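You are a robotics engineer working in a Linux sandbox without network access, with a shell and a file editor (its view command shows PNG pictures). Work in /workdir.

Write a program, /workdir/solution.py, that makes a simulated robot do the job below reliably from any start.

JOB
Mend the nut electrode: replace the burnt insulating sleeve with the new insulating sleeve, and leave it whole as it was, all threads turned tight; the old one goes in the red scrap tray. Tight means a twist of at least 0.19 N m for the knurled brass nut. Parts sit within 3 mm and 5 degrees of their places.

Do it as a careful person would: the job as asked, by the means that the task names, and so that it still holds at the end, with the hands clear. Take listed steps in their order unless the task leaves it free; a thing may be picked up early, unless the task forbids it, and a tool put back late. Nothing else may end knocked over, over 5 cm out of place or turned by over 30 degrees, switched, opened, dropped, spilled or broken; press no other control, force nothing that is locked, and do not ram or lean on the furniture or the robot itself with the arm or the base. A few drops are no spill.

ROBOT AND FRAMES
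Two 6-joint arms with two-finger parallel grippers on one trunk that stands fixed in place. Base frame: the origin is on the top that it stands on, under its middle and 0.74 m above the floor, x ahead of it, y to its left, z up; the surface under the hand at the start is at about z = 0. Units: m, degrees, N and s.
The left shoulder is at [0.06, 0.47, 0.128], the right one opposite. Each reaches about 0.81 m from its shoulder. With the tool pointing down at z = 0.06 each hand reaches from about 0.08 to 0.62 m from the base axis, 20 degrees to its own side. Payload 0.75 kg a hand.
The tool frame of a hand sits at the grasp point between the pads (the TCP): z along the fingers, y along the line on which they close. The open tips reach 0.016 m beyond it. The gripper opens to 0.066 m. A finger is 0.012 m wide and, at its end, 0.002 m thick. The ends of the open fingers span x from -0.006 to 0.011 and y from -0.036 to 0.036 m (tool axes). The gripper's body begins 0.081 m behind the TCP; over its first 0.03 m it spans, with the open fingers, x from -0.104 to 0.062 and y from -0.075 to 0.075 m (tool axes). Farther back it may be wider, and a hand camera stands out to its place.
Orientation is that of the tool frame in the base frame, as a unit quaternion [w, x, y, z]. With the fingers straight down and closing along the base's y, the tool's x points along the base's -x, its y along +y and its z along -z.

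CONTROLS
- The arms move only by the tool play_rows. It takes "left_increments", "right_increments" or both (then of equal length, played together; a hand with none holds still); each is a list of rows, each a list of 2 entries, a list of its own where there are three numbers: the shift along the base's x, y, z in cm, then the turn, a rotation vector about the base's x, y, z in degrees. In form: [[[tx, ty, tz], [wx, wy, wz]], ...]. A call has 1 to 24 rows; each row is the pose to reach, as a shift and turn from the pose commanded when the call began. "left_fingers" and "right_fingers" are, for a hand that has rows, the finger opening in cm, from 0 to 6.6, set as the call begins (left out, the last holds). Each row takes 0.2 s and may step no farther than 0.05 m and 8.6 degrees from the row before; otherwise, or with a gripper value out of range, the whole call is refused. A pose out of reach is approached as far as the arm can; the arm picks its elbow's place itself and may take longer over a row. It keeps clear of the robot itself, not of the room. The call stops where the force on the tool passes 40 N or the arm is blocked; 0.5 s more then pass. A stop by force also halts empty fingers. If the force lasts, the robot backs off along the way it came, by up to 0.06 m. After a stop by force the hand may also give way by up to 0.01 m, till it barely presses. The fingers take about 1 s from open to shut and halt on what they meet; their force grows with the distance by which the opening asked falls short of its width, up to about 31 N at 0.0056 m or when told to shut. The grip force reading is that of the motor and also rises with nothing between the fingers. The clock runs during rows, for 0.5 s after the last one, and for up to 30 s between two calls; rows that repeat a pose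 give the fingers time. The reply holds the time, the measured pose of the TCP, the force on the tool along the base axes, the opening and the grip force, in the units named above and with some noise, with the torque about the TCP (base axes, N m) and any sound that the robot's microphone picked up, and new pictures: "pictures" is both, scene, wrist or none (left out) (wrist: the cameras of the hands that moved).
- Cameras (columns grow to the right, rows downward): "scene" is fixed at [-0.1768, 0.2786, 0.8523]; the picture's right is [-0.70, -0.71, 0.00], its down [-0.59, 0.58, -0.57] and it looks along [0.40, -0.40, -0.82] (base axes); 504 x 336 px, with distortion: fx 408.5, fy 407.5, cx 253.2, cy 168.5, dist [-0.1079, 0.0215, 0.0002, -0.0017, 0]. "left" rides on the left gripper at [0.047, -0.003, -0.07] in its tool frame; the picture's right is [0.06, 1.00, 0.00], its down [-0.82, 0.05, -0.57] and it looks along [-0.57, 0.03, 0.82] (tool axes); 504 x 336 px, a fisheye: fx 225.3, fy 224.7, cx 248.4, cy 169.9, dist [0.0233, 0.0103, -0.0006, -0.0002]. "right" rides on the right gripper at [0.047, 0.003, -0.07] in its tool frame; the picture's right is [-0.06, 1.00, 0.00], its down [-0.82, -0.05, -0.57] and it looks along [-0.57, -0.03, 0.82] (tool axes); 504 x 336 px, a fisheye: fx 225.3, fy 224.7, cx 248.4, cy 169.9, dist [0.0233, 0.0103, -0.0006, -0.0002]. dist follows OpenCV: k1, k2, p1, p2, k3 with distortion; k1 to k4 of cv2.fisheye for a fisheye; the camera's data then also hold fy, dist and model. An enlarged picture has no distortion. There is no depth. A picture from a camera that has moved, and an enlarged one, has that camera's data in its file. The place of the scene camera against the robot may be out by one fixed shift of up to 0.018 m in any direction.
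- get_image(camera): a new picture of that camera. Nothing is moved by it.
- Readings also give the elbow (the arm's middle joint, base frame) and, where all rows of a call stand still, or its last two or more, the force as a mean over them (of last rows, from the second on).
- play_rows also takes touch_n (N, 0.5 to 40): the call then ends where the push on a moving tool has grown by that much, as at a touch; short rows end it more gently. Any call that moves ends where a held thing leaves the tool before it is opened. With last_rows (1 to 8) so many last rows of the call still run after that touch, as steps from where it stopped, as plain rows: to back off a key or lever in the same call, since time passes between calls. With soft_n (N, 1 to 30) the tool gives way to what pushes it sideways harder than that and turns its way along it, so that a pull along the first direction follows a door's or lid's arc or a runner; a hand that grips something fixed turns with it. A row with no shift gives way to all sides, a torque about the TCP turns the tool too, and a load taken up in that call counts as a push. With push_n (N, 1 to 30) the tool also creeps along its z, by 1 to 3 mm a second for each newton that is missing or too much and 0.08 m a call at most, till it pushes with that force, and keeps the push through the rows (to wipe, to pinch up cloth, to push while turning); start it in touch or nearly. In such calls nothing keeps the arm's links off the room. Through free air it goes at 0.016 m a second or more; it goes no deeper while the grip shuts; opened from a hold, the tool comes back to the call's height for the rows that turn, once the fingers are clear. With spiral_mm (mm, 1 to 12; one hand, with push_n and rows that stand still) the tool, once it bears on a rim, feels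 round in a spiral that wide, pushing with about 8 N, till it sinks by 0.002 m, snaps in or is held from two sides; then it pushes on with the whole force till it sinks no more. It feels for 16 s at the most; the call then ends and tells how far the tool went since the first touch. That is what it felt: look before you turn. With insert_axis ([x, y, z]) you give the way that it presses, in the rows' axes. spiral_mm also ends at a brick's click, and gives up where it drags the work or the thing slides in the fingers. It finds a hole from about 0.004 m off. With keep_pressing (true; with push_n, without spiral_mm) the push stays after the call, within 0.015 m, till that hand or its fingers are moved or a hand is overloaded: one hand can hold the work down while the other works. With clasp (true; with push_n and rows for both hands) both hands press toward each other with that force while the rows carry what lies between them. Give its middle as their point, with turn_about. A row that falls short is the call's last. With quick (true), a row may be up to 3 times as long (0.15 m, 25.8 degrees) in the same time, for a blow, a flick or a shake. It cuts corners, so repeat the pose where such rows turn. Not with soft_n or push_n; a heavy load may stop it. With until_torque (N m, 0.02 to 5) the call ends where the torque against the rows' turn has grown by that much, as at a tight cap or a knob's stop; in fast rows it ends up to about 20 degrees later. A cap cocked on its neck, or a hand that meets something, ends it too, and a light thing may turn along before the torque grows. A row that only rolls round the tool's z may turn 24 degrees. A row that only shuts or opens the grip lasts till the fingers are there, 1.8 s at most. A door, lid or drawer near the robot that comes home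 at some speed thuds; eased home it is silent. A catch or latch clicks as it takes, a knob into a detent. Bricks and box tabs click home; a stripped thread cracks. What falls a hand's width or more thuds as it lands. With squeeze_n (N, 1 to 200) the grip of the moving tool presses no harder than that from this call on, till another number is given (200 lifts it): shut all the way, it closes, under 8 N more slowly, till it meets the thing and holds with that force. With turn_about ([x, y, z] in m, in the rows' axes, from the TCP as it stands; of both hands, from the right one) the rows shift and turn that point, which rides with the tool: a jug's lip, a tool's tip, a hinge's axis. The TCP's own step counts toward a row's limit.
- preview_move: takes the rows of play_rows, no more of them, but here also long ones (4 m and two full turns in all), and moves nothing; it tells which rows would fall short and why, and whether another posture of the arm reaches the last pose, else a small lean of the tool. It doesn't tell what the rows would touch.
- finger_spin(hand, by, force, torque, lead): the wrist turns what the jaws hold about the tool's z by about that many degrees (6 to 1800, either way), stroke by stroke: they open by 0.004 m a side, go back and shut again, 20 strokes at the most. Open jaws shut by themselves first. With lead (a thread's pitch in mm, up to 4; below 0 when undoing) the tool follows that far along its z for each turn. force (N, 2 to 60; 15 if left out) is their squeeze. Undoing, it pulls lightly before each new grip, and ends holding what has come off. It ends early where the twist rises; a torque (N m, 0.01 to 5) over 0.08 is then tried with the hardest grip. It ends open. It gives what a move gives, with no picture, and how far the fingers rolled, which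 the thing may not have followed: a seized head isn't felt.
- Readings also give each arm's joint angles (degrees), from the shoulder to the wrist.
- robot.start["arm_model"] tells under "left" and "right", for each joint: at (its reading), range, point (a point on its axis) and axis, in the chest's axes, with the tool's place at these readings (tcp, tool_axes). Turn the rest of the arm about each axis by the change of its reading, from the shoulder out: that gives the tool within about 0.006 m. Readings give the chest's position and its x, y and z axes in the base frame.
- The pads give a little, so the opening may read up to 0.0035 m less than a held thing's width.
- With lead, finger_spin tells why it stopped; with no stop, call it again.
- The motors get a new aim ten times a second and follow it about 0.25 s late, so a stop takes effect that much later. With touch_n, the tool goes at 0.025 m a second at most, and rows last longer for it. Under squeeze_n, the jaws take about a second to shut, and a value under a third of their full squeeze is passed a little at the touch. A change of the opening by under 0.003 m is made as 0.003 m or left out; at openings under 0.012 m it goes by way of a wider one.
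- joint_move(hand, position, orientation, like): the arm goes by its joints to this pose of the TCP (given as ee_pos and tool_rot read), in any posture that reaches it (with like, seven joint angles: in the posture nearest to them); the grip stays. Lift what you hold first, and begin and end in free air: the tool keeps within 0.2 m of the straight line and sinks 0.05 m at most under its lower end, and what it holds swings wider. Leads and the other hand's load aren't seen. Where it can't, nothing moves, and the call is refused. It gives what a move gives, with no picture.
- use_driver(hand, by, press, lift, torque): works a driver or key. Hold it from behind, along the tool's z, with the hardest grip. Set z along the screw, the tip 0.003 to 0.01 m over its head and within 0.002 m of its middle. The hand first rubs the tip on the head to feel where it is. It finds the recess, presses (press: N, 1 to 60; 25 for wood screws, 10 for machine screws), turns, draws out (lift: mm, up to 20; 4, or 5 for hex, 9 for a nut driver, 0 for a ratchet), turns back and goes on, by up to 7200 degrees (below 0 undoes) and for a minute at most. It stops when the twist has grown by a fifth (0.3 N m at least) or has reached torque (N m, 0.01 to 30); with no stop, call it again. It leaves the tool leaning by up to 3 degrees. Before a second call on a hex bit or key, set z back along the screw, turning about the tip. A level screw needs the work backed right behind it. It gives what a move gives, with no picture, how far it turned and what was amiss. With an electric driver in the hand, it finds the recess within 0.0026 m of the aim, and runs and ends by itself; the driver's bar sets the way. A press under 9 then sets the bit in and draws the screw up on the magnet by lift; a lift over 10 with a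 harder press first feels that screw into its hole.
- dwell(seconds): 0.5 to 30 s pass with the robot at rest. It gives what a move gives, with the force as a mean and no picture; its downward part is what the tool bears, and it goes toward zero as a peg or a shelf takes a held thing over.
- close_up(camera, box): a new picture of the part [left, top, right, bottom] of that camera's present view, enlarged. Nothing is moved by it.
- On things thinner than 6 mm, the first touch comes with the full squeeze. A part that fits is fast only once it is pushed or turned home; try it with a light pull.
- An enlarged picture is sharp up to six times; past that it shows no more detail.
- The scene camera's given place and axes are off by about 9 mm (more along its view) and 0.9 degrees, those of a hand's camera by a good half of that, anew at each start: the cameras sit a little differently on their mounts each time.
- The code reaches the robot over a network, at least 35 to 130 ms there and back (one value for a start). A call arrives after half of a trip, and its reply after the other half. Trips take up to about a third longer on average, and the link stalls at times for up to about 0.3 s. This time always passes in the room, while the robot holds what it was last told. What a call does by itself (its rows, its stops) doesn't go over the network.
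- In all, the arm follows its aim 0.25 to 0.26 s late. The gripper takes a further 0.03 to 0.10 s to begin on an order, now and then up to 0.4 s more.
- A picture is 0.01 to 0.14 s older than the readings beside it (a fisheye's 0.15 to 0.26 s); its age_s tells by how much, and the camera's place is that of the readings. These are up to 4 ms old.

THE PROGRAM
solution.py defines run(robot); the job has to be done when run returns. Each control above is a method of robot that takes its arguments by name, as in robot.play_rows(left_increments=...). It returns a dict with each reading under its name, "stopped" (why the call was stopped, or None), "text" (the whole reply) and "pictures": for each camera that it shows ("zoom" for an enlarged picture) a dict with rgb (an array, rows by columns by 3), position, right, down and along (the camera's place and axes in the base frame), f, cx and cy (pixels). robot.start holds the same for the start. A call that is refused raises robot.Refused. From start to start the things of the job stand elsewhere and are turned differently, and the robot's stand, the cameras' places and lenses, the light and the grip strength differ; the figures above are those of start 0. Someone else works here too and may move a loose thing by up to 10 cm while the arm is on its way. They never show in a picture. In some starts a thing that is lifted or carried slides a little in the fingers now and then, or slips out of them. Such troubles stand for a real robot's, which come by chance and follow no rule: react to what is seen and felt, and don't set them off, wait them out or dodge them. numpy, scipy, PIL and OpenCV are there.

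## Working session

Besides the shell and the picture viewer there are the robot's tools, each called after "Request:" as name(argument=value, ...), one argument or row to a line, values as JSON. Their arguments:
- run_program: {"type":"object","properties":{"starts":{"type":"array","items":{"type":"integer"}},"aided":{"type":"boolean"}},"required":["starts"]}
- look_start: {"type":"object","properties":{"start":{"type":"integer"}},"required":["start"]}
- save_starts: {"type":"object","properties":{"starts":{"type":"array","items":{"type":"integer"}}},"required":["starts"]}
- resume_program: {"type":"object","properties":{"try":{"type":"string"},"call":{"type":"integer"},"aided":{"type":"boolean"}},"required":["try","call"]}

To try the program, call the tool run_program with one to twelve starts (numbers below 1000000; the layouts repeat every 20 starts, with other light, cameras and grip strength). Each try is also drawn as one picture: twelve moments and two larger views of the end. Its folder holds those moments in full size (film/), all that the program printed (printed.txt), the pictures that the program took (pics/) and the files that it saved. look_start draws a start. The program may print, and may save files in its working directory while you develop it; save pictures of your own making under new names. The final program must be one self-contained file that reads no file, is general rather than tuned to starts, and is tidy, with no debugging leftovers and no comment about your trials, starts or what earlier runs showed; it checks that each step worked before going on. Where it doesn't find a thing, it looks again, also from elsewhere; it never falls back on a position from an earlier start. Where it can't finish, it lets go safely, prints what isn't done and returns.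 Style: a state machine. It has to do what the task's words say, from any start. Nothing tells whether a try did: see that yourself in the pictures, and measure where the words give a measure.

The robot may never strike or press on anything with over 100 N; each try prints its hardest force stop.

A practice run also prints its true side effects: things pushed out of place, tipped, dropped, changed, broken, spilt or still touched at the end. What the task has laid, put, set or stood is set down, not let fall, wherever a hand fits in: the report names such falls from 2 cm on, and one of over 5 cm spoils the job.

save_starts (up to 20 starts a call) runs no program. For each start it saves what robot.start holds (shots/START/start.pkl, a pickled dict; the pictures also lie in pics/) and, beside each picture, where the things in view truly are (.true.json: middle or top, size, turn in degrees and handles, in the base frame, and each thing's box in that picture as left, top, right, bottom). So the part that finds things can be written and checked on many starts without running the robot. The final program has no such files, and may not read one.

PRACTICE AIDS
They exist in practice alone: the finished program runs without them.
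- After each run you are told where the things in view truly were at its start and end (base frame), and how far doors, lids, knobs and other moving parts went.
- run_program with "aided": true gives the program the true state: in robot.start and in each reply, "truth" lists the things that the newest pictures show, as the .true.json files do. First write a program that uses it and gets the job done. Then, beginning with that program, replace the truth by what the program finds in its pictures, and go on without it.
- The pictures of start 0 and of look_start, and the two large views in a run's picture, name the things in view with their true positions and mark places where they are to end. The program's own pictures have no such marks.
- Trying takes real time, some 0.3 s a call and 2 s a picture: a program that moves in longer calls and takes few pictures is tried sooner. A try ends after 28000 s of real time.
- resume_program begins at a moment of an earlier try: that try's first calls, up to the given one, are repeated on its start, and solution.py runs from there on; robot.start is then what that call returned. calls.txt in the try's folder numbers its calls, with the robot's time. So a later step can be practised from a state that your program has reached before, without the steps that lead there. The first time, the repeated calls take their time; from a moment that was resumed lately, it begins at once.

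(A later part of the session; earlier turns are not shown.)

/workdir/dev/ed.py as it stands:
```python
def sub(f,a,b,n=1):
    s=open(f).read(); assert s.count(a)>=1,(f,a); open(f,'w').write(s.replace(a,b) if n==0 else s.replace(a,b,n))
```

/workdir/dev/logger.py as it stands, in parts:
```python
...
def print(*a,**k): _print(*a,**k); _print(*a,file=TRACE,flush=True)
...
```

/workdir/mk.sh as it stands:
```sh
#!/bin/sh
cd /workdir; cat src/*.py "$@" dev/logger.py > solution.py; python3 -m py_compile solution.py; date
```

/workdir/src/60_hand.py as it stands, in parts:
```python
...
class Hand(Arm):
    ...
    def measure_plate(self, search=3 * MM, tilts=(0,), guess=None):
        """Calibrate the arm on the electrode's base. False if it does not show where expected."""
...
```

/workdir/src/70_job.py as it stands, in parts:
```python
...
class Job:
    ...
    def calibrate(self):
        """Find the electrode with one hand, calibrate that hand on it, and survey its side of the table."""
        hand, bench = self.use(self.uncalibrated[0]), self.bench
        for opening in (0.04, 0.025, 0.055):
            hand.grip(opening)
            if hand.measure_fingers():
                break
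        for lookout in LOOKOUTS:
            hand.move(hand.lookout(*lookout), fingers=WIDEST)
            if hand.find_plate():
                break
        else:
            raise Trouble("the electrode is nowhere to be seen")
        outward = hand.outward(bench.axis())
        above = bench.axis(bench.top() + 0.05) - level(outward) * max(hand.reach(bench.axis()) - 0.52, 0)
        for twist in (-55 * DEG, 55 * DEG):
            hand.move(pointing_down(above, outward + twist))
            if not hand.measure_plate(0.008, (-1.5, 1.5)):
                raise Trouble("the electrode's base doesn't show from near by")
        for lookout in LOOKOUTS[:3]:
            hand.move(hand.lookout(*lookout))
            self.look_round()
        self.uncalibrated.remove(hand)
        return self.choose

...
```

View /tmp/a.png

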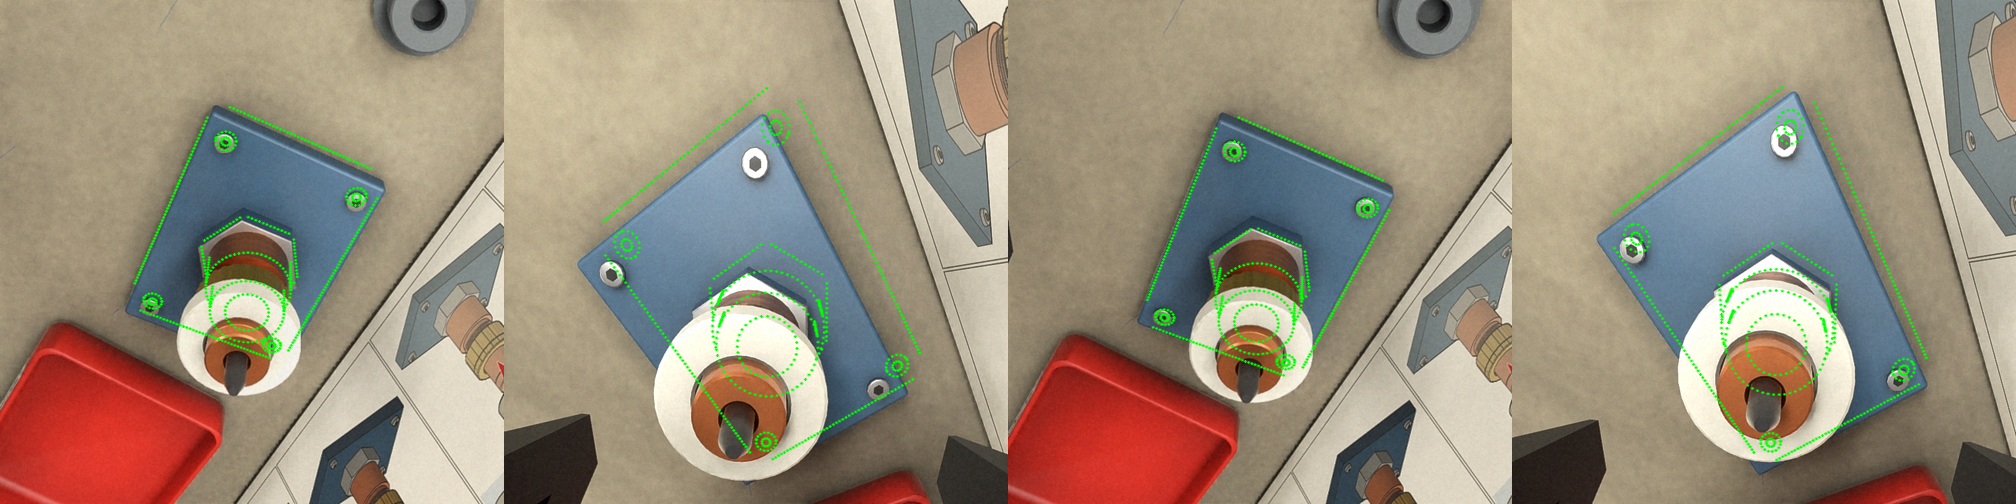

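```bash
cd /workdir && python3 - <<'E'
exec(open('dev/ed.py').read())
sub('src/70_job.py',"hand.measure_plate(0.008, (-1.5, 1.5))","hand.measure_plate(0.018, (-2, 0, 2))")
E
./mk.sh
```

```text
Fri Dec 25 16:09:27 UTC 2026
```

Request:
run_program(
  starts=[0,14,13,9,3,5],
  aided=true,
)

```text
start 0: the program ran to its end; ended at 816 s after 597 calls; force stops 0; side effects: none; picture: runs/019_start0/film.png
truly, at the start (base frame, m): new insulating sleeve middle [0.189, 0.099, 0.019], turned -161.0 degrees; black guide pin middle [0.25, 0.02, 0.096], turned -90.0 degrees; copper head middle [0.25, 0.02, 0.087], turned -90.0 degrees; white spatter ring middle [0.25, 0.02, 0.087], turned -90.0 degrees; knurled brass nut middle [0.25, 0.02, 0.07], turned -90.0 degrees; scrap top [0.162, -0.273, 0.004], turned -72.0 degrees; leaflet middle [0.476, 0.051, 0.133], turned -93.0 degrees; pin holder middle [0.27, 0.16, 0.011], turned -90.0 degrees; red scrap tray middle [0.162, -0.273, 0.015], turned -72.0 degrees
truly, at the end (base frame, m): new insulating sleeve middle [0.25, 0.02, 0.069], turned 170.0 degrees; black guide pin middle [0.25, 0.02, 0.096], turned -93.0 degrees; copper head middle [0.25, 0.021, 0.087], turned -104.0 degrees; white spatter ring middle [0.11, 0.092, 0.007], turned -62.0 degrees; knurled brass nut middle [0.25, 0.02, 0.07], turned -130.0 degrees; burnt insulating sleeve middle [0.172, -0.244, 0.023], turned -94.0 degrees; scrap top [0.162, -0.273, 0.004], turned -72.0 degrees; pin holder middle [0.27, 0.161, 0.011], turned -91.0 degrees; leaflet middle [0.476, 0.051, 0.133], turned -93.0 degrees; red scrap tray middle [0.162, -0.273, 0.015], turned -72.0 degrees
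fit: the brass nut isn't where it should be
tighten: the left hand was stopped: stopped in row 2 (left hand): the held thing left the tool; the commanded pose is now the measured one
tighten: the left hand was stopped: stopped in row 4 (left hand): the held thing left the tool; the commanded pose is now the measured one
tighten: the left hand was stopped: stopped in row 4 (left hand): the held thing left the tool; the commanded pose is now the measured one
recover: the left hand was stopped: stopped in row 3 (left hand): the held thing left the tool; the commanded pose is now the measured one
tighten: the left hand was stopped: stopped in row 4 (left hand): the held thing left the tool; the commanded pose is now the measured one
elf.tool @ self.hold, search, tilt, depth)
  File "solution.py", line 1568, in g
    c=before(self,*a,**k) if before else None
      ~~~~~~^^^^^^^^^^^^^
  File "solution.py", line 1577, in <lambda>
    wrap(Hand,'measure',lambda h,t,g,*a,**k:_note(look=t.name,guess=g),lambda h,r,c,t,g,*a,**k:say('   see',t.name,'held' if h.load is t else '','%.2f'%DEV['fit'].support,mmdeg(step_between(frame(g[:3,3],swing(UP,g[:3,2])),h.camera@frame(DEV['fit'].pose[:3,3],h.camera[:3,:3].T@swing(UP,(h.camera@DEV['fit'].pose)[:3,2]))))[:5],'at',(h.camera@DEV['fit'].pose)[:3,3]*1000,truth(t)))
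                                                       ^^^^^^
AttributeError: 'NoneType' object has no attribute 'name'

real time 635

start 14: the program ran to its end; ended at 219 s after 164 calls; force stops 1, the hardest at 58 N; side effects: none; picture: runs/019_start14/film.png
truly, at the start (base frame, m): new insulating sleeve middle [0.082, 0.006, 0.019], turned -145.0 degrees; black guide pin middle [0.3, -0.03, 0.096], turned -90.0 degrees; copper head middle [0.3, -0.03, 0.087], turned -90.0 degrees; white spatter ring middle [0.3, -0.03, 0.087], turned -90.0 degrees; knurled brass nut middle [0.3, -0.03, 0.07], turned -90.0 degrees; scrap top [0.202, -0.185, 0.004], turned -93.0 degrees; pin holder middle [0.32, 0.11, 0.011], turned -90.0 degrees; leaflet middle [0.512, -0.008, 0.133], turned -93.0 degrees; red scrap tray middle [0.202, -0.185, 0.015], turned -93.0 degrees
truly, at the end (base frame, m): new insulating sleeve middle [0.082, 0.006, 0.019], turned -145.0 degrees; black guide pin middle [0.3, -0.03, 0.096], turned -89.0 degrees; copper head middle [0.3, -0.029, 0.087], turned -79.0 degrees; white spatter ring middle [0.177, -0.059, 0.007], turned -62.0 degrees; knurled brass nut middle [0.3, -0.03, 0.07], turned -88.0 degrees; scrap top [0.202, -0.185, 0.004], turned -93.0 degrees; pin holder middle [0.32, 0.11, 0.011], turned -90.0 degrees; red scrap tray middle [0.202, -0.185, 0.015], turned -93.0 degrees; leaflet middle [0.512, -0.008, 0.133], turned -93.0 degrees
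unscrew: the right hand was stopped: stopped in row 4 (right hand): the held thing left the tool; the commanded pose is now the measured one
unscrew: the right hand was stopped: stopped in row 8 (right hand): the force on the tool passed its limit at 58 N (the readings are from after the stop); the commanded pose is now the measured one
unscrew: the right hand was stopped: stopped in row 5 (right hand): the held thing left the tool; the commanded pose is now the measured one
unscrew: the right hand was stopped: stopped in row 6 (right hand): the held thing left the tool; the commanded pose is now the measured one
elf.tool @ self.hold, search, tilt, depth)
  File "solution.py", line 1568, in g
    c=before(self,*a,**k) if before else None
      ~~~~~~^^^^^^^^^^^^^
  File "solution.py", line 1577, in <lambda>
    wrap(Hand,'measure',lambda h,t,g,*a,**k:_note(look=t.name,guess=g),lambda h,r,c,t,g,*a,**k:say('   see',t.name,'held' if h.load is t else '','%.2f'%DEV['fit'].support,mmdeg(step_between(frame(g[:3,3],swing(UP,g[:3,2])),h.camera@frame(DEV['fit'].pose[:3,3],h.camera[:3,:3].T@swing(UP,(h.camera@DEV['fit'].pose)[:3,2]))))[:5],'at',(h.camera@DEV['fit'].pose)[:3,3]*1000,truth(t)))
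                                                       ^^^^^^
AttributeError: 'NoneType' object has no attribute 'name'

real time 166

start 13: the program ran to its end; ended at 303 s after 212 calls; force stops 0; side effects: el head is still touched; picture: runs/019_start13/film.png
truly, at the start (base frame, m): new insulating sleeve middle [0.035, 0.114, 0.019], turned -56.0 degrees; black guide pin middle [0.15, 0.02, 0.096], turned -90.0 degrees; copper head middle [0.15, 0.02, 0.087], turned -90.0 degrees; white spatter ring middle [0.15, 0.02, 0.087], turned -90.0 degrees; knurled brass nut middle [0.15, 0.02, 0.07], turned -90.0 degrees; scrap top [0.107, -0.156, 0.004], turned -115.0 degrees; leaflet middle [0.341, 0.07, 0.133], turned -86.0 degrees; pin holder middle [0.17, 0.16, 0.011], turned -90.0 degrees; red scrap tray middle [0.107, -0.156, 0.015], turned -115.0 degrees
truly, at the end (base frame, m): new insulating sleeve middle [0.035, 0.114, 0.019], turned -56.0 degrees; black guide pin middle [0.151, 0.02, 0.096], turned -90.0 degrees; copper head middle [0.019, 0.079, 0.224], turned -135.0 degrees; white spatter ring middle [0.101, 0.138, 0.007], turned 161.0 degrees; knurled brass nut middle [0.052, 0.188, 0.01], turned -109.0 degrees; burnt insulating sleeve middle [0.15, 0.02, 0.069], turned -91.0 degrees; scrap top [0.107, -0.156, 0.004], turned -115.0 degrees; pin holder middle [0.17, 0.16, 0.011], turned -90.0 degrees; red scrap tray middle [0.107, -0.156, 0.015], turned -115.0 degrees; leaflet middle [0.341, 0.07, 0.133], turned -86.0 degrees
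park: the left hand was stopped: out of reach
recover: it found no way there; nothing moved
park: the left hand was stopped: out of reach
recover: it found no way there; nothing moved
park: the left hand was stopped: out of reach
recover: it found no way there; nothing moved
park: the left hand was stopped: out of reach
finish: it found no way there; nothing moved
Not done: the new sleeve isn't fitted; the copper head isn't fitted; the brass nut isn't fitted; the spatter ring isn't fitted; the burnt sleeve isn't in the tray; the nut isn't tight
real time 255

start 9: the program ran to its end; ended at 723 s after 559 calls; force stops 0; side effects: none; picture: runs/019_start9/film.png
truly, at the start (base frame, m): new insulating sleeve middle [0.198, -0.083, 0.019], turned 25.0 degrees; black guide pin middle [0.25, 0.02, 0.096], turned -90.0 degrees; copper head middle [0.25, 0.02, 0.087], turned -90.0 degrees; white spatter ring middle [0.25, 0.02, 0.087], turned -90.0 degrees; knurled brass nut middle [0.25, 0.02, 0.07], turned -90.0 degrees; scrap top [0.216, -0.296, 0.004], turned -78.0 degrees; leaflet middle [0.469, -0.046, 0.133], turned -85.0 degrees; pin holder middle [0.27, 0.16, 0.011], turned -90.0 degrees; red scrap tray middle [0.216, -0.296, 0.015], turned -78.0 degrees
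truly, at the end (base frame, m): new insulating sleeve middle [0.25, 0.02, 0.069], turned 41.0 degrees; black guide pin middle [0.25, 0.02, 0.096], turned -88.0 degrees; copper head middle [0.25, 0.02, 0.087], turned -82.0 degrees; white spatter ring middle [0.25, 0.021, 0.087], turned -90.0 degrees; knurled brass nut middle [0.25, 0.02, 0.07], turned -105.0 degrees; burnt insulating sleeve middle [0.236, -0.274, 0.023], turned -113.0 degrees; scrap top [0.216, -0.296, 0.004], turned -78.0 degrees; red scrap tray middle [0.216, -0.296, 0.015], turned -78.0 degrees; pin holder middle [0.271, 0.159, 0.011], turned -90.0 degrees; leaflet middle [0.469, -0.046, 0.133], turned -85.0 degrees
tighten: the left hand was stopped: stopped in row 2 (left hand): the held thing left the tool; the commanded pose is now the measured one
tighten: the left hand was stopped: stopped in row 2 (left hand): the held thing left the tool; the commanded pose is now the measured one
The electrode is mended.
real time 536

start 3: the program ran to its end; ended at 733 s after 588 calls; force stops 1, the hardest at 43 N; side effects: none; picture: runs/019_start3/film.png
truly, at the start (base frame, m): new insulating sleeve middle [0.301, 0.213, 0.019], turned 154.0 degrees; black guide pin middle [0.25, 0.02, 0.096], turned -90.0 degrees; copper head middle [0.25, 0.02, 0.087], turned -90.0 degrees; white spatter ring middle [0.25, 0.02, 0.087], turned -90.0 degrees; knurled brass nut middle [0.25, 0.02, 0.07], turned -90.0 degrees; scrap top [0.242, -0.202, 0.004], turned -54.0 degrees; leaflet middle [0.452, 0.003, 0.133], turned -90.0 degrees; pin holder middle [0.27, 0.16, 0.011], turned -90.0 degrees; red scrap tray middle [0.242, -0.202, 0.015], turned -54.0 degrees
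truly, at the end (base frame, m): new insulating sleeve middle [0.25, 0.02, 0.069], turned -162.0 degrees; black guide pin middle [0.25, 0.02, 0.096], turned -89.0 degrees; copper head middle [0.25, 0.02, 0.087], turned -82.0 degrees; white spatter ring middle [0.25, 0.02, 0.087], turned -117.0 degrees; knurled brass nut middle [0.25, 0.02, 0.07], turned -17.0 degrees; burnt insulating sleeve middle [0.226, -0.212, 0.023], turned -107.0 degrees; scrap top [0.242, -0.202, 0.004], turned -54.0 degrees; red scrap tray middle [0.242, -0.202, 0.015], turned -54.0 degrees; pin holder middle [0.27, 0.16, 0.011], turned -90.0 degrees; leaflet middle [0.452, 0.003, 0.133], turned -90.0 degrees
tighten: the left hand was stopped: stopped in row 2 (left hand): the force on the tool passed its limit at 43 N (the readings are from after the stop); the commanded pose is now the measured one
tighten: the left hand was stopped: stopped in row 2 (left hand): the held thing left the tool; the commanded pose is now the measured one
recover: the left hand was stopped: stopped in row 4 (left hand): the held thing left the tool; the commanded pose is now the measured one
The electrode is mended.
real time 588

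start 5: the program ran to its end; ended at 754 s after 573 calls; force stops 0; side effects: none; picture: runs/019_start5/film.png
truly, at the start (base frame, m): new insulating sleeve middle [0.092, 0.22, 0.019], turned 130.0 degrees; black guide pin middle [0.25, 0.02, 0.096], turned -90.0 degrees; copper head middle [0.25, 0.02, 0.087], turned -90.0 degrees; white spatter ring middle [0.25, 0.02, 0.087], turned -90.0 degrees; knurled brass nut middle [0.25, 0.02, 0.07], turned -90.0 degrees; scrap top [0.218, -0.134, 0.004], turned -98.0 degrees; leaflet middle [0.42, -0.007, 0.133], turned -94.0 degrees; red scrap tray middle [0.218, -0.134, 0.015], turned -98.0 degrees; pin holder middle [0.27, 0.16, 0.011], turned -90.0 degrees
truly, at the end (base frame, m): new insulating sleeve middle [0.25, 0.02, 0.069], turned 148.0 degrees; black guide pin middle [0.25, 0.02, 0.096], turned -87.0 degrees; copper head middle [0.25, 0.02, 0.087], turned -90.0 degrees; white spatter ring middle [0.25, 0.02, 0.087], turned -91.0 degrees; knurled brass nut middle [0.25, 0.02, 0.07], turned -94.0 degrees; burnt insulating sleeve middle [0.215, -0.136, 0.023], turned -95.0 degrees; scrap top [0.219, -0.134, 0.004], turned -98.0 degrees; pin holder middle [0.271, 0.159, 0.011], turned -88.0 degrees; red scrap tray middle [0.219, -0.134, 0.015], turned -98.0 degrees; leaflet middle [0.42, -0.007, 0.133], turned -94.0 degrees
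tighten: the left hand was stopped: stopped in row 2 (left hand): the held thing left the tool; the commanded pose is now the measured one
tighten: the left hand was stopped: stopped in row 2 (left hand): the held thing left the tool; the commanded pose is now the measured one
The electrode is mended.
real time 556
```

```bash
cd /workdir; ls runs/019_start14 runs/019_start14/*/ | head -30; cat $(find runs/019_start14 -name trace.txt) | sed -n '18,200p' | cut -c1-190
```

```text
runs/019_start14:
calls.txt
film
film.png
log.pkl
pics
printed.txt
snap.pkl
solution.py
trace.txt

runs/019_start14/film/:
00_0s.png
01_19s.png
02_37s.png
03_55s.png
04_77s.png
05_93s.png
06_104s.png
07_123s.png
08_147s.png
09_174s.png
10_195s.png
11_219s.png

runs/019_start14/pics/:
000_left.json
000_left.png
000_right.json
000_right.png
  42    heading 61 twist 0 gap 14 room gap 86 at [298.74 -32.66  80.  ]
  45    plate right 1.00 [-0.1  -0.36  0.23 -0.03 -0.2  -0.09] E [298.72 -32.67]
  46    see spatter ring  0.87 [-0.3   0.58  0.27 -0.11 -0.22] at [298.41 -32.09  80.27] T [0.3, -0.03] z0.08 tilt 0
  53    glide True 7 miss [0.83 0.56 0.37] push 2.3
  54    shut spatter ring 50.8 hold [ 4.28  0.   20.58] j [61.91 31.72 68.53  0.   78.31  1.98]
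  54 == lift_clear spatter ring t=87
  55    see spatter ring held 0.97 [ 0.28  0.22  0.61 -0.03 -0.41] at [298.7  -31.87  80.61] T [0.3, -0.03] z0.08 tilt 0
  64    glide True 9 miss [1.18 0.78 2.05] push -2.5
  65 == park spatter ring t=98
  65    heading 89 twist 15 gap 25 room gap 168 at [175. -60.   0.]
  69    see spatter ring held 0.91 [-0.02 -0.03 -0.01 -0.08  0.03] at [175.29 -59.78  23.79] T [0.177, -0.06] z0.024 tilt 0
  76    glide False 7 miss [0.6  1.13 7.04] push 11.2
  80    see spatter ring  0.95 [ 0.25 -0.01  0.17 -0.03 -0.17] at [175.84 -58.89   0.17] T [0.177, -0.059] z0.0 tilt 0
  80 == unscrew brass nut t=114
  84    plate right 1.00 [ 0.28 -0.26  0.21 -0.01 -0.17 -0.1 ] E [298.61 -32.66]
  85    see brass nut  0.65 [-0.39  0.18  1.78 -0.13 -0.13] at [298.22 -32.48  61.78] T [0.3, -0.03] z0.06 tilt 0
  93    glide True 7 miss [ 0.77 -0.66 -0.55] push 1.3
  99    shut brass nut 42.1 hold [-0.76  0.   23.58] j [  61.82   31.84   71.34    0.32   75.6  -160.6 ]
 100    roll 20 twist 0.22 T [0.3, -0.03] z0.06 tilt 0
 100    ! ['stopped in row 4 (right hand): the held thing left the tool; the commanded pose is now the measured one']
unscrew: the right hand was stopped: stopped in row 4 (right hand): the held thing left the tool; the commanded pose is now the measured one
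 101 == recover brass nut t=140
 104 == unscrew brass nut t=143
 107    plate right 0.99 [-0.16  0.38  0.11 -0.   -0.06  0.02] E [298.54 -32.7 ]
 108    see brass nut  0.67 [-0.42  0.1   1.92 -0.27  0.13] at [298.12 -32.6   61.92] T [0.3, -0.03] z0.06 tilt 0
 117    glide True 8 miss [ 0.34 -0.13  0.75] push 1.1
 118    shut brass nut 43.0 hold [ 0.34  0.   21.25] j [  61.91   31.48   72.36    0.18   74.58 -159.63]
 119    roll 20 twist 0.41 T [0.3, -0.03] z0.06 tilt 0
 119    ! ['stopped in row 8 (right hand): the force on the tool passed its limit at 58 N (the readings are from after the stop); the commanded pose is now the measured one']
unscrew: the right hand was stopped: stopped in row 8 (right hand): the force on the tool passed its limit at 58 N (the readings are from after the stop); the commanded pose is now the measu
 120 == recover brass nut t=164
 123 == unscrew brass nut t=167
 126    plate right 1.00 [-0.16  0.25 -0.38 -0.   -0.12 -0.06] E [298.55 -32.67]
 127    see brass nut  0.68 [-0.63 -0.25  1.85 -0.46  0.19] at [297.93 -32.92  61.85] T [0.3, -0.03] z0.06 tilt 0
 135    glide True 7 miss [-0.99 -0.7  -2.92] push 0.9
 139    shut brass nut 42.1 hold [ 0.28  0.   20.19] j [  62.09   31.84   71.93   -0.22   75.01 -160.26]
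 140    roll 20 twist 0.29 T [0.3, -0.03] z0.06 tilt 0
 140    ! ['stopped in row 5 (right hand): the held thing left the tool; the commanded pose is now the measured one']
unscrew: the right hand was stopped: stopped in row 5 (right hand): the held thing left the tool; the commanded pose is now the measured one
 141 == recover brass nut t=188
 144 == unscrew brass nut t=191
 147    plate right 1.00 [-0.13  0.14  0.31 -0.03 -0.08 -0.05] E [298.53 -32.67]
 148    see brass nut  0.67 [-0.33  0.1   1.47 -0.24  0.01] at [298.2  -32.58  61.47] T [0.3, -0.03] z0.06 tilt 0
 156    glide True 7 miss [-0.25  0.11  0.76] push 1.8
 157    shut brass nut 43.0 hold [ 0.32  0.   21.95] j [  61.76   31.59   72.08    0.46   74.87 -160.6 ]
 158    roll 20 twist 0.30 T [0.3, -0.03] z0.06 tilt 0
 158    ! ['stopped in row 6 (right hand): the held thing left the tool; the commanded pose is now the measured one']
unscrew: the right hand was stopped: stopped in row 6 (right hand): the held thing left the tool; the commanded pose is now the measured one
 159 == finish brass nut t=211
 159 == recover brass nut t=211
 162 == park brass nut t=214
 162    heading 78 twist 0 gap 30 room gap 150 at [160.  10.   0.]
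elf.tool @ self.hold, search, tilt, depth)
  File "solution.py", line 1568, in g
    c=before(self,*a,**k) if before else None
      ~~~~~~^^^^^^^^^^^^^
  File "solution.py", line 1577, in <lambda>
    wrap(Hand,'measure',lambda h,t,g,*a,**k:_note(look=t.name,guess=g),lambda h,r,c,t,g,*a,**k:say('   see',t.name,'held' if h.load is t else '','%.2f'%DEV['fit'].support,mmdeg(step_between(
                                                       ^^^^^^
AttributeError: 'NoneType' object has no attribute 'name'

real time 166
```

```bash
cd /workdir && cat >> dev/common.py <<'E'
def load(run): return pickle.load(open(f'/workdir/runs/{run}/log.pkl','rb'))
E
cat > dev/c1.py <<'E'
exec(open('dev/common.py').read())
L=load(sys.argv[1]); a,b=int(sys.argv[2]),int(sys.argv[3]); base=int(sys.argv[4]) if len(sys.argv)>4 else 0
np.set_printoptions(precision=2)
for i in range(a-base,min(b-base+1,len(L))):
    n,k,r,pre=L[i]
    s='left' if any(x.startswith('left') for x in k) or k.get('hand')=='left' or k.get('camera')=='left' else 'right'
    if n in('close_up','get_image'): print(i+base,n,pre['note'].get('look')); continue
    T={t['name']:t for t in r.get('truth',[])}
    rows=len(k.get(s+'_increments',[]))
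    print(i+base,n[:4],s[0],rows,{x:(round(v,2) if isinstance(v,float) else v) for x,v in k.items() if 'incr' not in x and x not in('position','orientation','hand')},'t%.1f'%r['time'],'p',np.array(r[s+'_ee_pos'])*1000,'F',r[s+'_wrist_force'],'M',r[s+'_torque'],'w %.1f'%(r[s+'_gripper_width']*1000),r[s+'_finger_force'],'j',np.array(r[s+'_joint angles'])[[0,1,3,4,5,6]],(r['stopped'] or '')[:70])
E
python3 dev/c1.py 019_start14 93 102;python3 dev/c1.py 019_start14 117 121; python3 dev/c1.py 019_start14 139 141; python3 dev/c1.py 019_start14 156 159; python3 dev/c1.py 019_start9 90 112
```

```text
93 play r 2 {} t129.7 p [298.2 -26.   80.8] F [0.7, -0.2, 1.3] M [-0.01, 0.06, -0.03] w 59.8 0.0 j [  61.7   31.6   72.3    0.2   74.6 -160.5] 
94 play r 2 {} t130.8 p [298.2 -25.8  80. ] F [0.0, 0.3, 2.8] M [-0.02, 0.04, -0.01] w 59.8 0.1 j [  61.7   31.6   72.4    0.2   74.5 -160.5] 
95 play r 2 {} t131.8 p [298.2 -25.9  79.8] F [0.4, -0.4, 1.5] M [-0.05, 0.05, 0.0] w 59.8 0.1 j [  61.7   31.6   72.5    0.2   74.5 -160.5] 
96 play r 2 {} t132.8 p [297.3 -26.9  77.2] F [0.5, 1.2, 1.3] M [-0.02, 0.02, 0.02] w 59.8 0.0 j [  61.7   31.6   73.     0.2   74.2 -160.5] 
97 play r 2 {} t133.8 p [297.8 -26.3  82.8] F [-3.3, -6.5, -0.5] M [0.07, 0.02, 0.01] w 59.8 0.1 j [  61.7   31.8   71.6    0.2   75.9 -160.5] 
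98 play r 2 {} t134.8 p [298.2 -24.7  83.7] F [-3.2, -5.2, -0.9] M [-0.01, -0.04, -0.01] w 59.8 0.0 j [  61.7   31.8   71.4    0.3   75.6 -160.5] 
99 play r 2 {'squeeze_n': 200, 'right_fingers': 0.0} t136.7 p [297.5 -24.1  83.5] F [-3.5, -5.0, 0.7] M [0.06, 0.01, -0.02] w 42.1 32.8 j [  61.8   31.8   71.3    0.3   75.6 -160.6] 
100 play r 3 {} t137.9 p [302.4 -22.2  83.7] F [0.1, -1.4, 0.6] M [0.08, -0.08, 0.22] w 41.9 31.8 j [  61.6   32.    71.    -0.2   74.8 -141.7] 
101 play r 17 {} t139.5 p [318.8 -40.3  85.8] F [-0.2, -0.8, -0.8] M [-0.03, 0.0, -0.08] w 0.0 23.8 j [ 59.4  31.8  71.   -1.3  77.2 -79.3] stopped in row 4 (right hand): the held thing left the tool; the comma
102 play r 2 {'right_fingers': 0.0} t140.5 p [318.8 -40.3  85.8] F [0.0, -0.8, 0.7] M [0.01, 0.01, -0.05] w 0.0 24.2 j [ 59.4  31.8  71.   -1.3  77.2 -79.4] 
117 play r 2 {} t158.9 p [297.9 -25.3  82.4] F [-0.7, 0.9, 1.1] M [-0.08, 0.02, -0.01] w 59.6 0.0 j [  61.9   31.4   72.4    0.    74.6 -159.7] 
118 play r 2 {'squeeze_n': 200, 'right_fingers': 0.0} t160.3 p [296.8 -24.8  81.5] F [0.3, 1.8, 4.8] M [0.08, 0.32, -0.05] w 43.0 33.1 j [  61.9   31.5   72.4    0.2   74.6 -159.6] 
119 play r 3 {} t161.5 p [297.3 -24.3  81.4] F [-0.5, -1.7, 3.2] M [0.17, 0.0, 0.41] w 42.1 29.2 j [  62.    31.5   72.4    0.    74.4 -140.7] 
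120 play r 17 {} t163.9 p [299.4 -54.6  79.1] F [-2.1, -4.9, 3.6] M [0.1, 0.03, 0.03] w 0.0 24.4 j [ 60.4  30.8  74.   -0.8  79.6 -31.5] stopped in row 8 (right hand): the force on the tool passed its limit 
121 play r 2 {'right_fingers': 0.0} t164.9 p [299.4 -54.6  79.2] F [-1.1, 0.4, 3.3] M [0.1, 0.03, 0.0] w 0.0 24.5 j [ 60.4  30.8  74.   -0.9  79.6 -31.5] 
139 play r 2 {'squeeze_n': 200, 'right_fingers': 0.0} t185.1 p [296.7 -24.5  80.5] F [-1.2, -2.8, 1.9] M [0.03, -0.02, -0.08] w 42.1 32.8 j [  62.1   31.8   71.9   -0.2   75.  -160.3] 
140 play r 3 {} t186.3 p [301.4 -22.6  80. ] F [4.8, 5.6, -0.3] M [-0.18, -0.06, 0.29] w 42.3 32.9 j [  61.9   32.1   71.5   -0.7   74.4 -141.2] 
141 play r 17 {} t188.1 p [317.1 -46.8  79.6] F [-3.2, -4.9, -1.3] M [0.07, -0.01, -0.04] w 0.0 25.9 j [ 59.4  31.9  72.   -1.7  77.6 -67.8] stopped in row 5 (right hand): the held thing left the tool; the comma
156 play r 2 {} t206.0 p [297.6 -25.   82.1] F [-0.5, -0.1, 1.8] M [-0.05, 0.02, -0.06] w 60.0 0.0 j [  61.8   31.5   72.1    0.2   74.9 -160.5] 
157 play r 2 {'squeeze_n': 200, 'right_fingers': 0.0} t208.0 p [297.2 -24.8  81.9] F [-2.7, -2.5, 1.6] M [0.02, -0.08, -0.05] w 43.0 32.5 j [  61.8   31.6   72.1    0.5   74.9 -160.6] 
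158 play r 3 {} t209.2 p [296.4 -24.9  81.2] F [-0.5, -0.8, 4.3] M [-0.11, 0.04, 0.3] w 43.5 32.5 j [  61.9   31.7   72.     0.4   75.1 -141.6] 
159 play r 17 {} t210.9 p [313.8 -48.6  79.4] F [-3.2, -9.2, 1.8] M [-0.07, 0.04, 0.02] w 0.0 24.6 j [ 59.3  31.3  73.   -0.9  77.2 -63.7] stopped in row 6 (right hand): the held thing left the tool; the comma
90 play l 2 {} t128.8 p [246.6  17.8  89.5] F [0.7, -0.4, 1.5] M [0.07, 0.01, 0.08] w 60.0 0.1 j [  66.6   28.9   75.1    2.4   75.7 -160. ] 
91 play l 2 {} t129.8 p [246.7  17.9  85.4] F [0.2, -1.5, 2.0] M [0.04, 0.03, 0.05] w 60.0 0.1 j [  66.6   29.1   75.6    2.4   75.1 -160. ] 
92 play l 2 {'squeeze_n': 200, 'left_fingers': 0.0} t131.2 p [247.2  18.7  84.6] F [-0.4, 0.9, 2.4] M [-0.11, -0.09, 0.16] w 42.1 32.5 j [  66.6   29.2   75.6    2.2   75.2 -160.1] 
93 play l 3 {} t132.4 p [247.1  18.6  84.6] F [-1.4, 5.1, 0.8] M [-0.52, 0.11, -0.26] w 42.1 32.8 j [  66.6   29.3   75.5    2.2   75.3 -140.8] 
94 play l 17 {} t136.3 p [247.4  18.8  84.9] F [1.0, -1.8, 3.2] M [-0.02, 0.37, -0.15] w 42.1 32.7 j [ 66.5  29.3  75.4   2.3  75.4 159.2] 
95 play l 2 {} t137.3 p [247.4  18.8  84.9] F [1.1, -0.7, 5.2] M [0.05, 0.25, -0.13] w 42.1 33.0 j [ 66.5  29.3  75.4   2.3  75.4 159.2] 
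96 play l 2 {'squeeze_n': 200, 'left_fingers': 5.81} t138.5 p [247.2  19.   83.8] F [0.9, -0.6, 0.6] M [-0.01, -0.01, 0.02] w 58.2 0.0 j [ 66.5  29.4  75.4   2.3  75.4 159.4] 
97 play l 17 {} t142.5 p [246.6  20.1  81.4] F [-0.3, 1.2, 1.3] M [-0.05, 0.03, 0.07] w 58.2 0.0 j [  66.5   29.7   75.5    2.4   75.7 -159.6] 
98 play l 2 {} t143.5 p [247.   18.8  85.7] F [2.9, -6.8, 0.3] M [0.05, 0.01, -0.03] w 58.2 0.0 j [  66.5   29.    75.7    2.4   75.2 -159.9] 
99 play l 2 {'squeeze_n': 200, 'left_fingers': 0.0} t144.9 p [246.7  19.   86.1] F [2.4, -4.5, -0.3] M [-0.09, 0.23, 0.0] w 43.5 32.6 j [  66.5   28.9   75.8    2.5   75.2 -159.9] 
100 play l 3 {} t146.1 p [246.6  18.8  86.2] F [2.9, -7.5, 0.4] M [-0.02, 0.08, -0.15] w 43.5 32.7 j [  66.5   28.9   75.8    2.6   75.  -140.6] 
101 play l 17 {} t150.1 p [247.6  19.6  87.4] F [2.2, -2.6, -0.5] M [-0.09, 0.28, -0.12] w 43.2 33.0 j [ 66.4  28.8  75.7   2.5  75.3 159.6] 
102 play l 2 {} t151.0 p [247.6  19.6  87.5] F [0.8, -1.4, -14.4] M [-0.23, -0.03, -0.11] w 43.2 32.6 j [ 66.4  28.8  75.6   2.5  75.3 159.7] 
103 play l 2 {} t152.0 p [247.6  19.6  87.5] F [-1.1, 1.0, -8.5] M [-0.14, -0.01, -0.11] w 43.2 32.3 j [ 66.4  28.8  75.6   2.5  75.4 159.7] 
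104 play l 2 {'squeeze_n': 200, 'left_fingers': 5.92} t153.2 p [247.4  19.   89.5] F [-1.0, 1.4, -3.1] M [-0.03, -0.05, -0.03] w 59.3 0.0 j [ 66.4  28.8  75.2   2.5  75.8 159.8] 
105 play l 18 {} t157.4 p [248.6  17.5  93. ] F [1.3, -2.7, -1.2] M [-0.09, 0.0, 0.09] w 59.3 0.0 j [  66.4   28.8   74.7    2.4   76.  -159.5] 
106 play l 2 {} t158.4 p [247.7  18.5  88.6] F [2.0, -6.9, -0.9] M [0.05, 0.05, 0.08] w 59.3 0.0 j [  66.4   28.7   75.6    2.4   75.1 -159.5] 
107 play l 2 {} t159.4 p [247.7  18.6  88.6] F [2.1, -6.1, -1.0] M [0.02, 0.07, 0.07] w 59.3 0.0 j [  66.4   28.7   75.6    2.4   75.1 -159.5] 
108 play l 2 {} t160.4 p [247.6  18.6  88.7] F [2.5, -6.8, -0.4] M [0.07, 0.03, 0.07] w 59.3 0.0 j [  66.4   28.7   75.6    2.4   75.1 -159.5] 
109 play l 2 {} t161.4 p [247.6  18.7  88.7] F [3.0, -6.3, -0.2] M [0.07, 0.01, 0.06] w 59.3 0.0 j [  66.4   28.7   75.7    2.4   75.1 -159.6] 
110 play l 2 {} t162.3 p [247.6  18.8  88.9] F [1.2, -4.3, -1.9] M [-0.06, 0.01, 0.08] w 59.3 0.0 j [  66.4   28.7   75.7    2.4   75.1 -159.6] 
111 play l 2 {'squeeze_n': 200, 'left_fingers': 0.0} t163.7 p [247.5  18.6  89.1] F [1.4, -5.1, -0.4] M [-0.01, 0.13, 0.04] w 43.2 32.8 j [  66.4   28.6   75.7    2.5   75.1 -159.6] 
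112 play l 3 {} t164.9 p [247.5  18.6  89.2] F [1.8, -3.5, 0.7] M [-0.17, 0.15, -0.15] w 43.2 32.6 j [  66.4   28.6   75.7    2.5   75.1 -140.2] 
```

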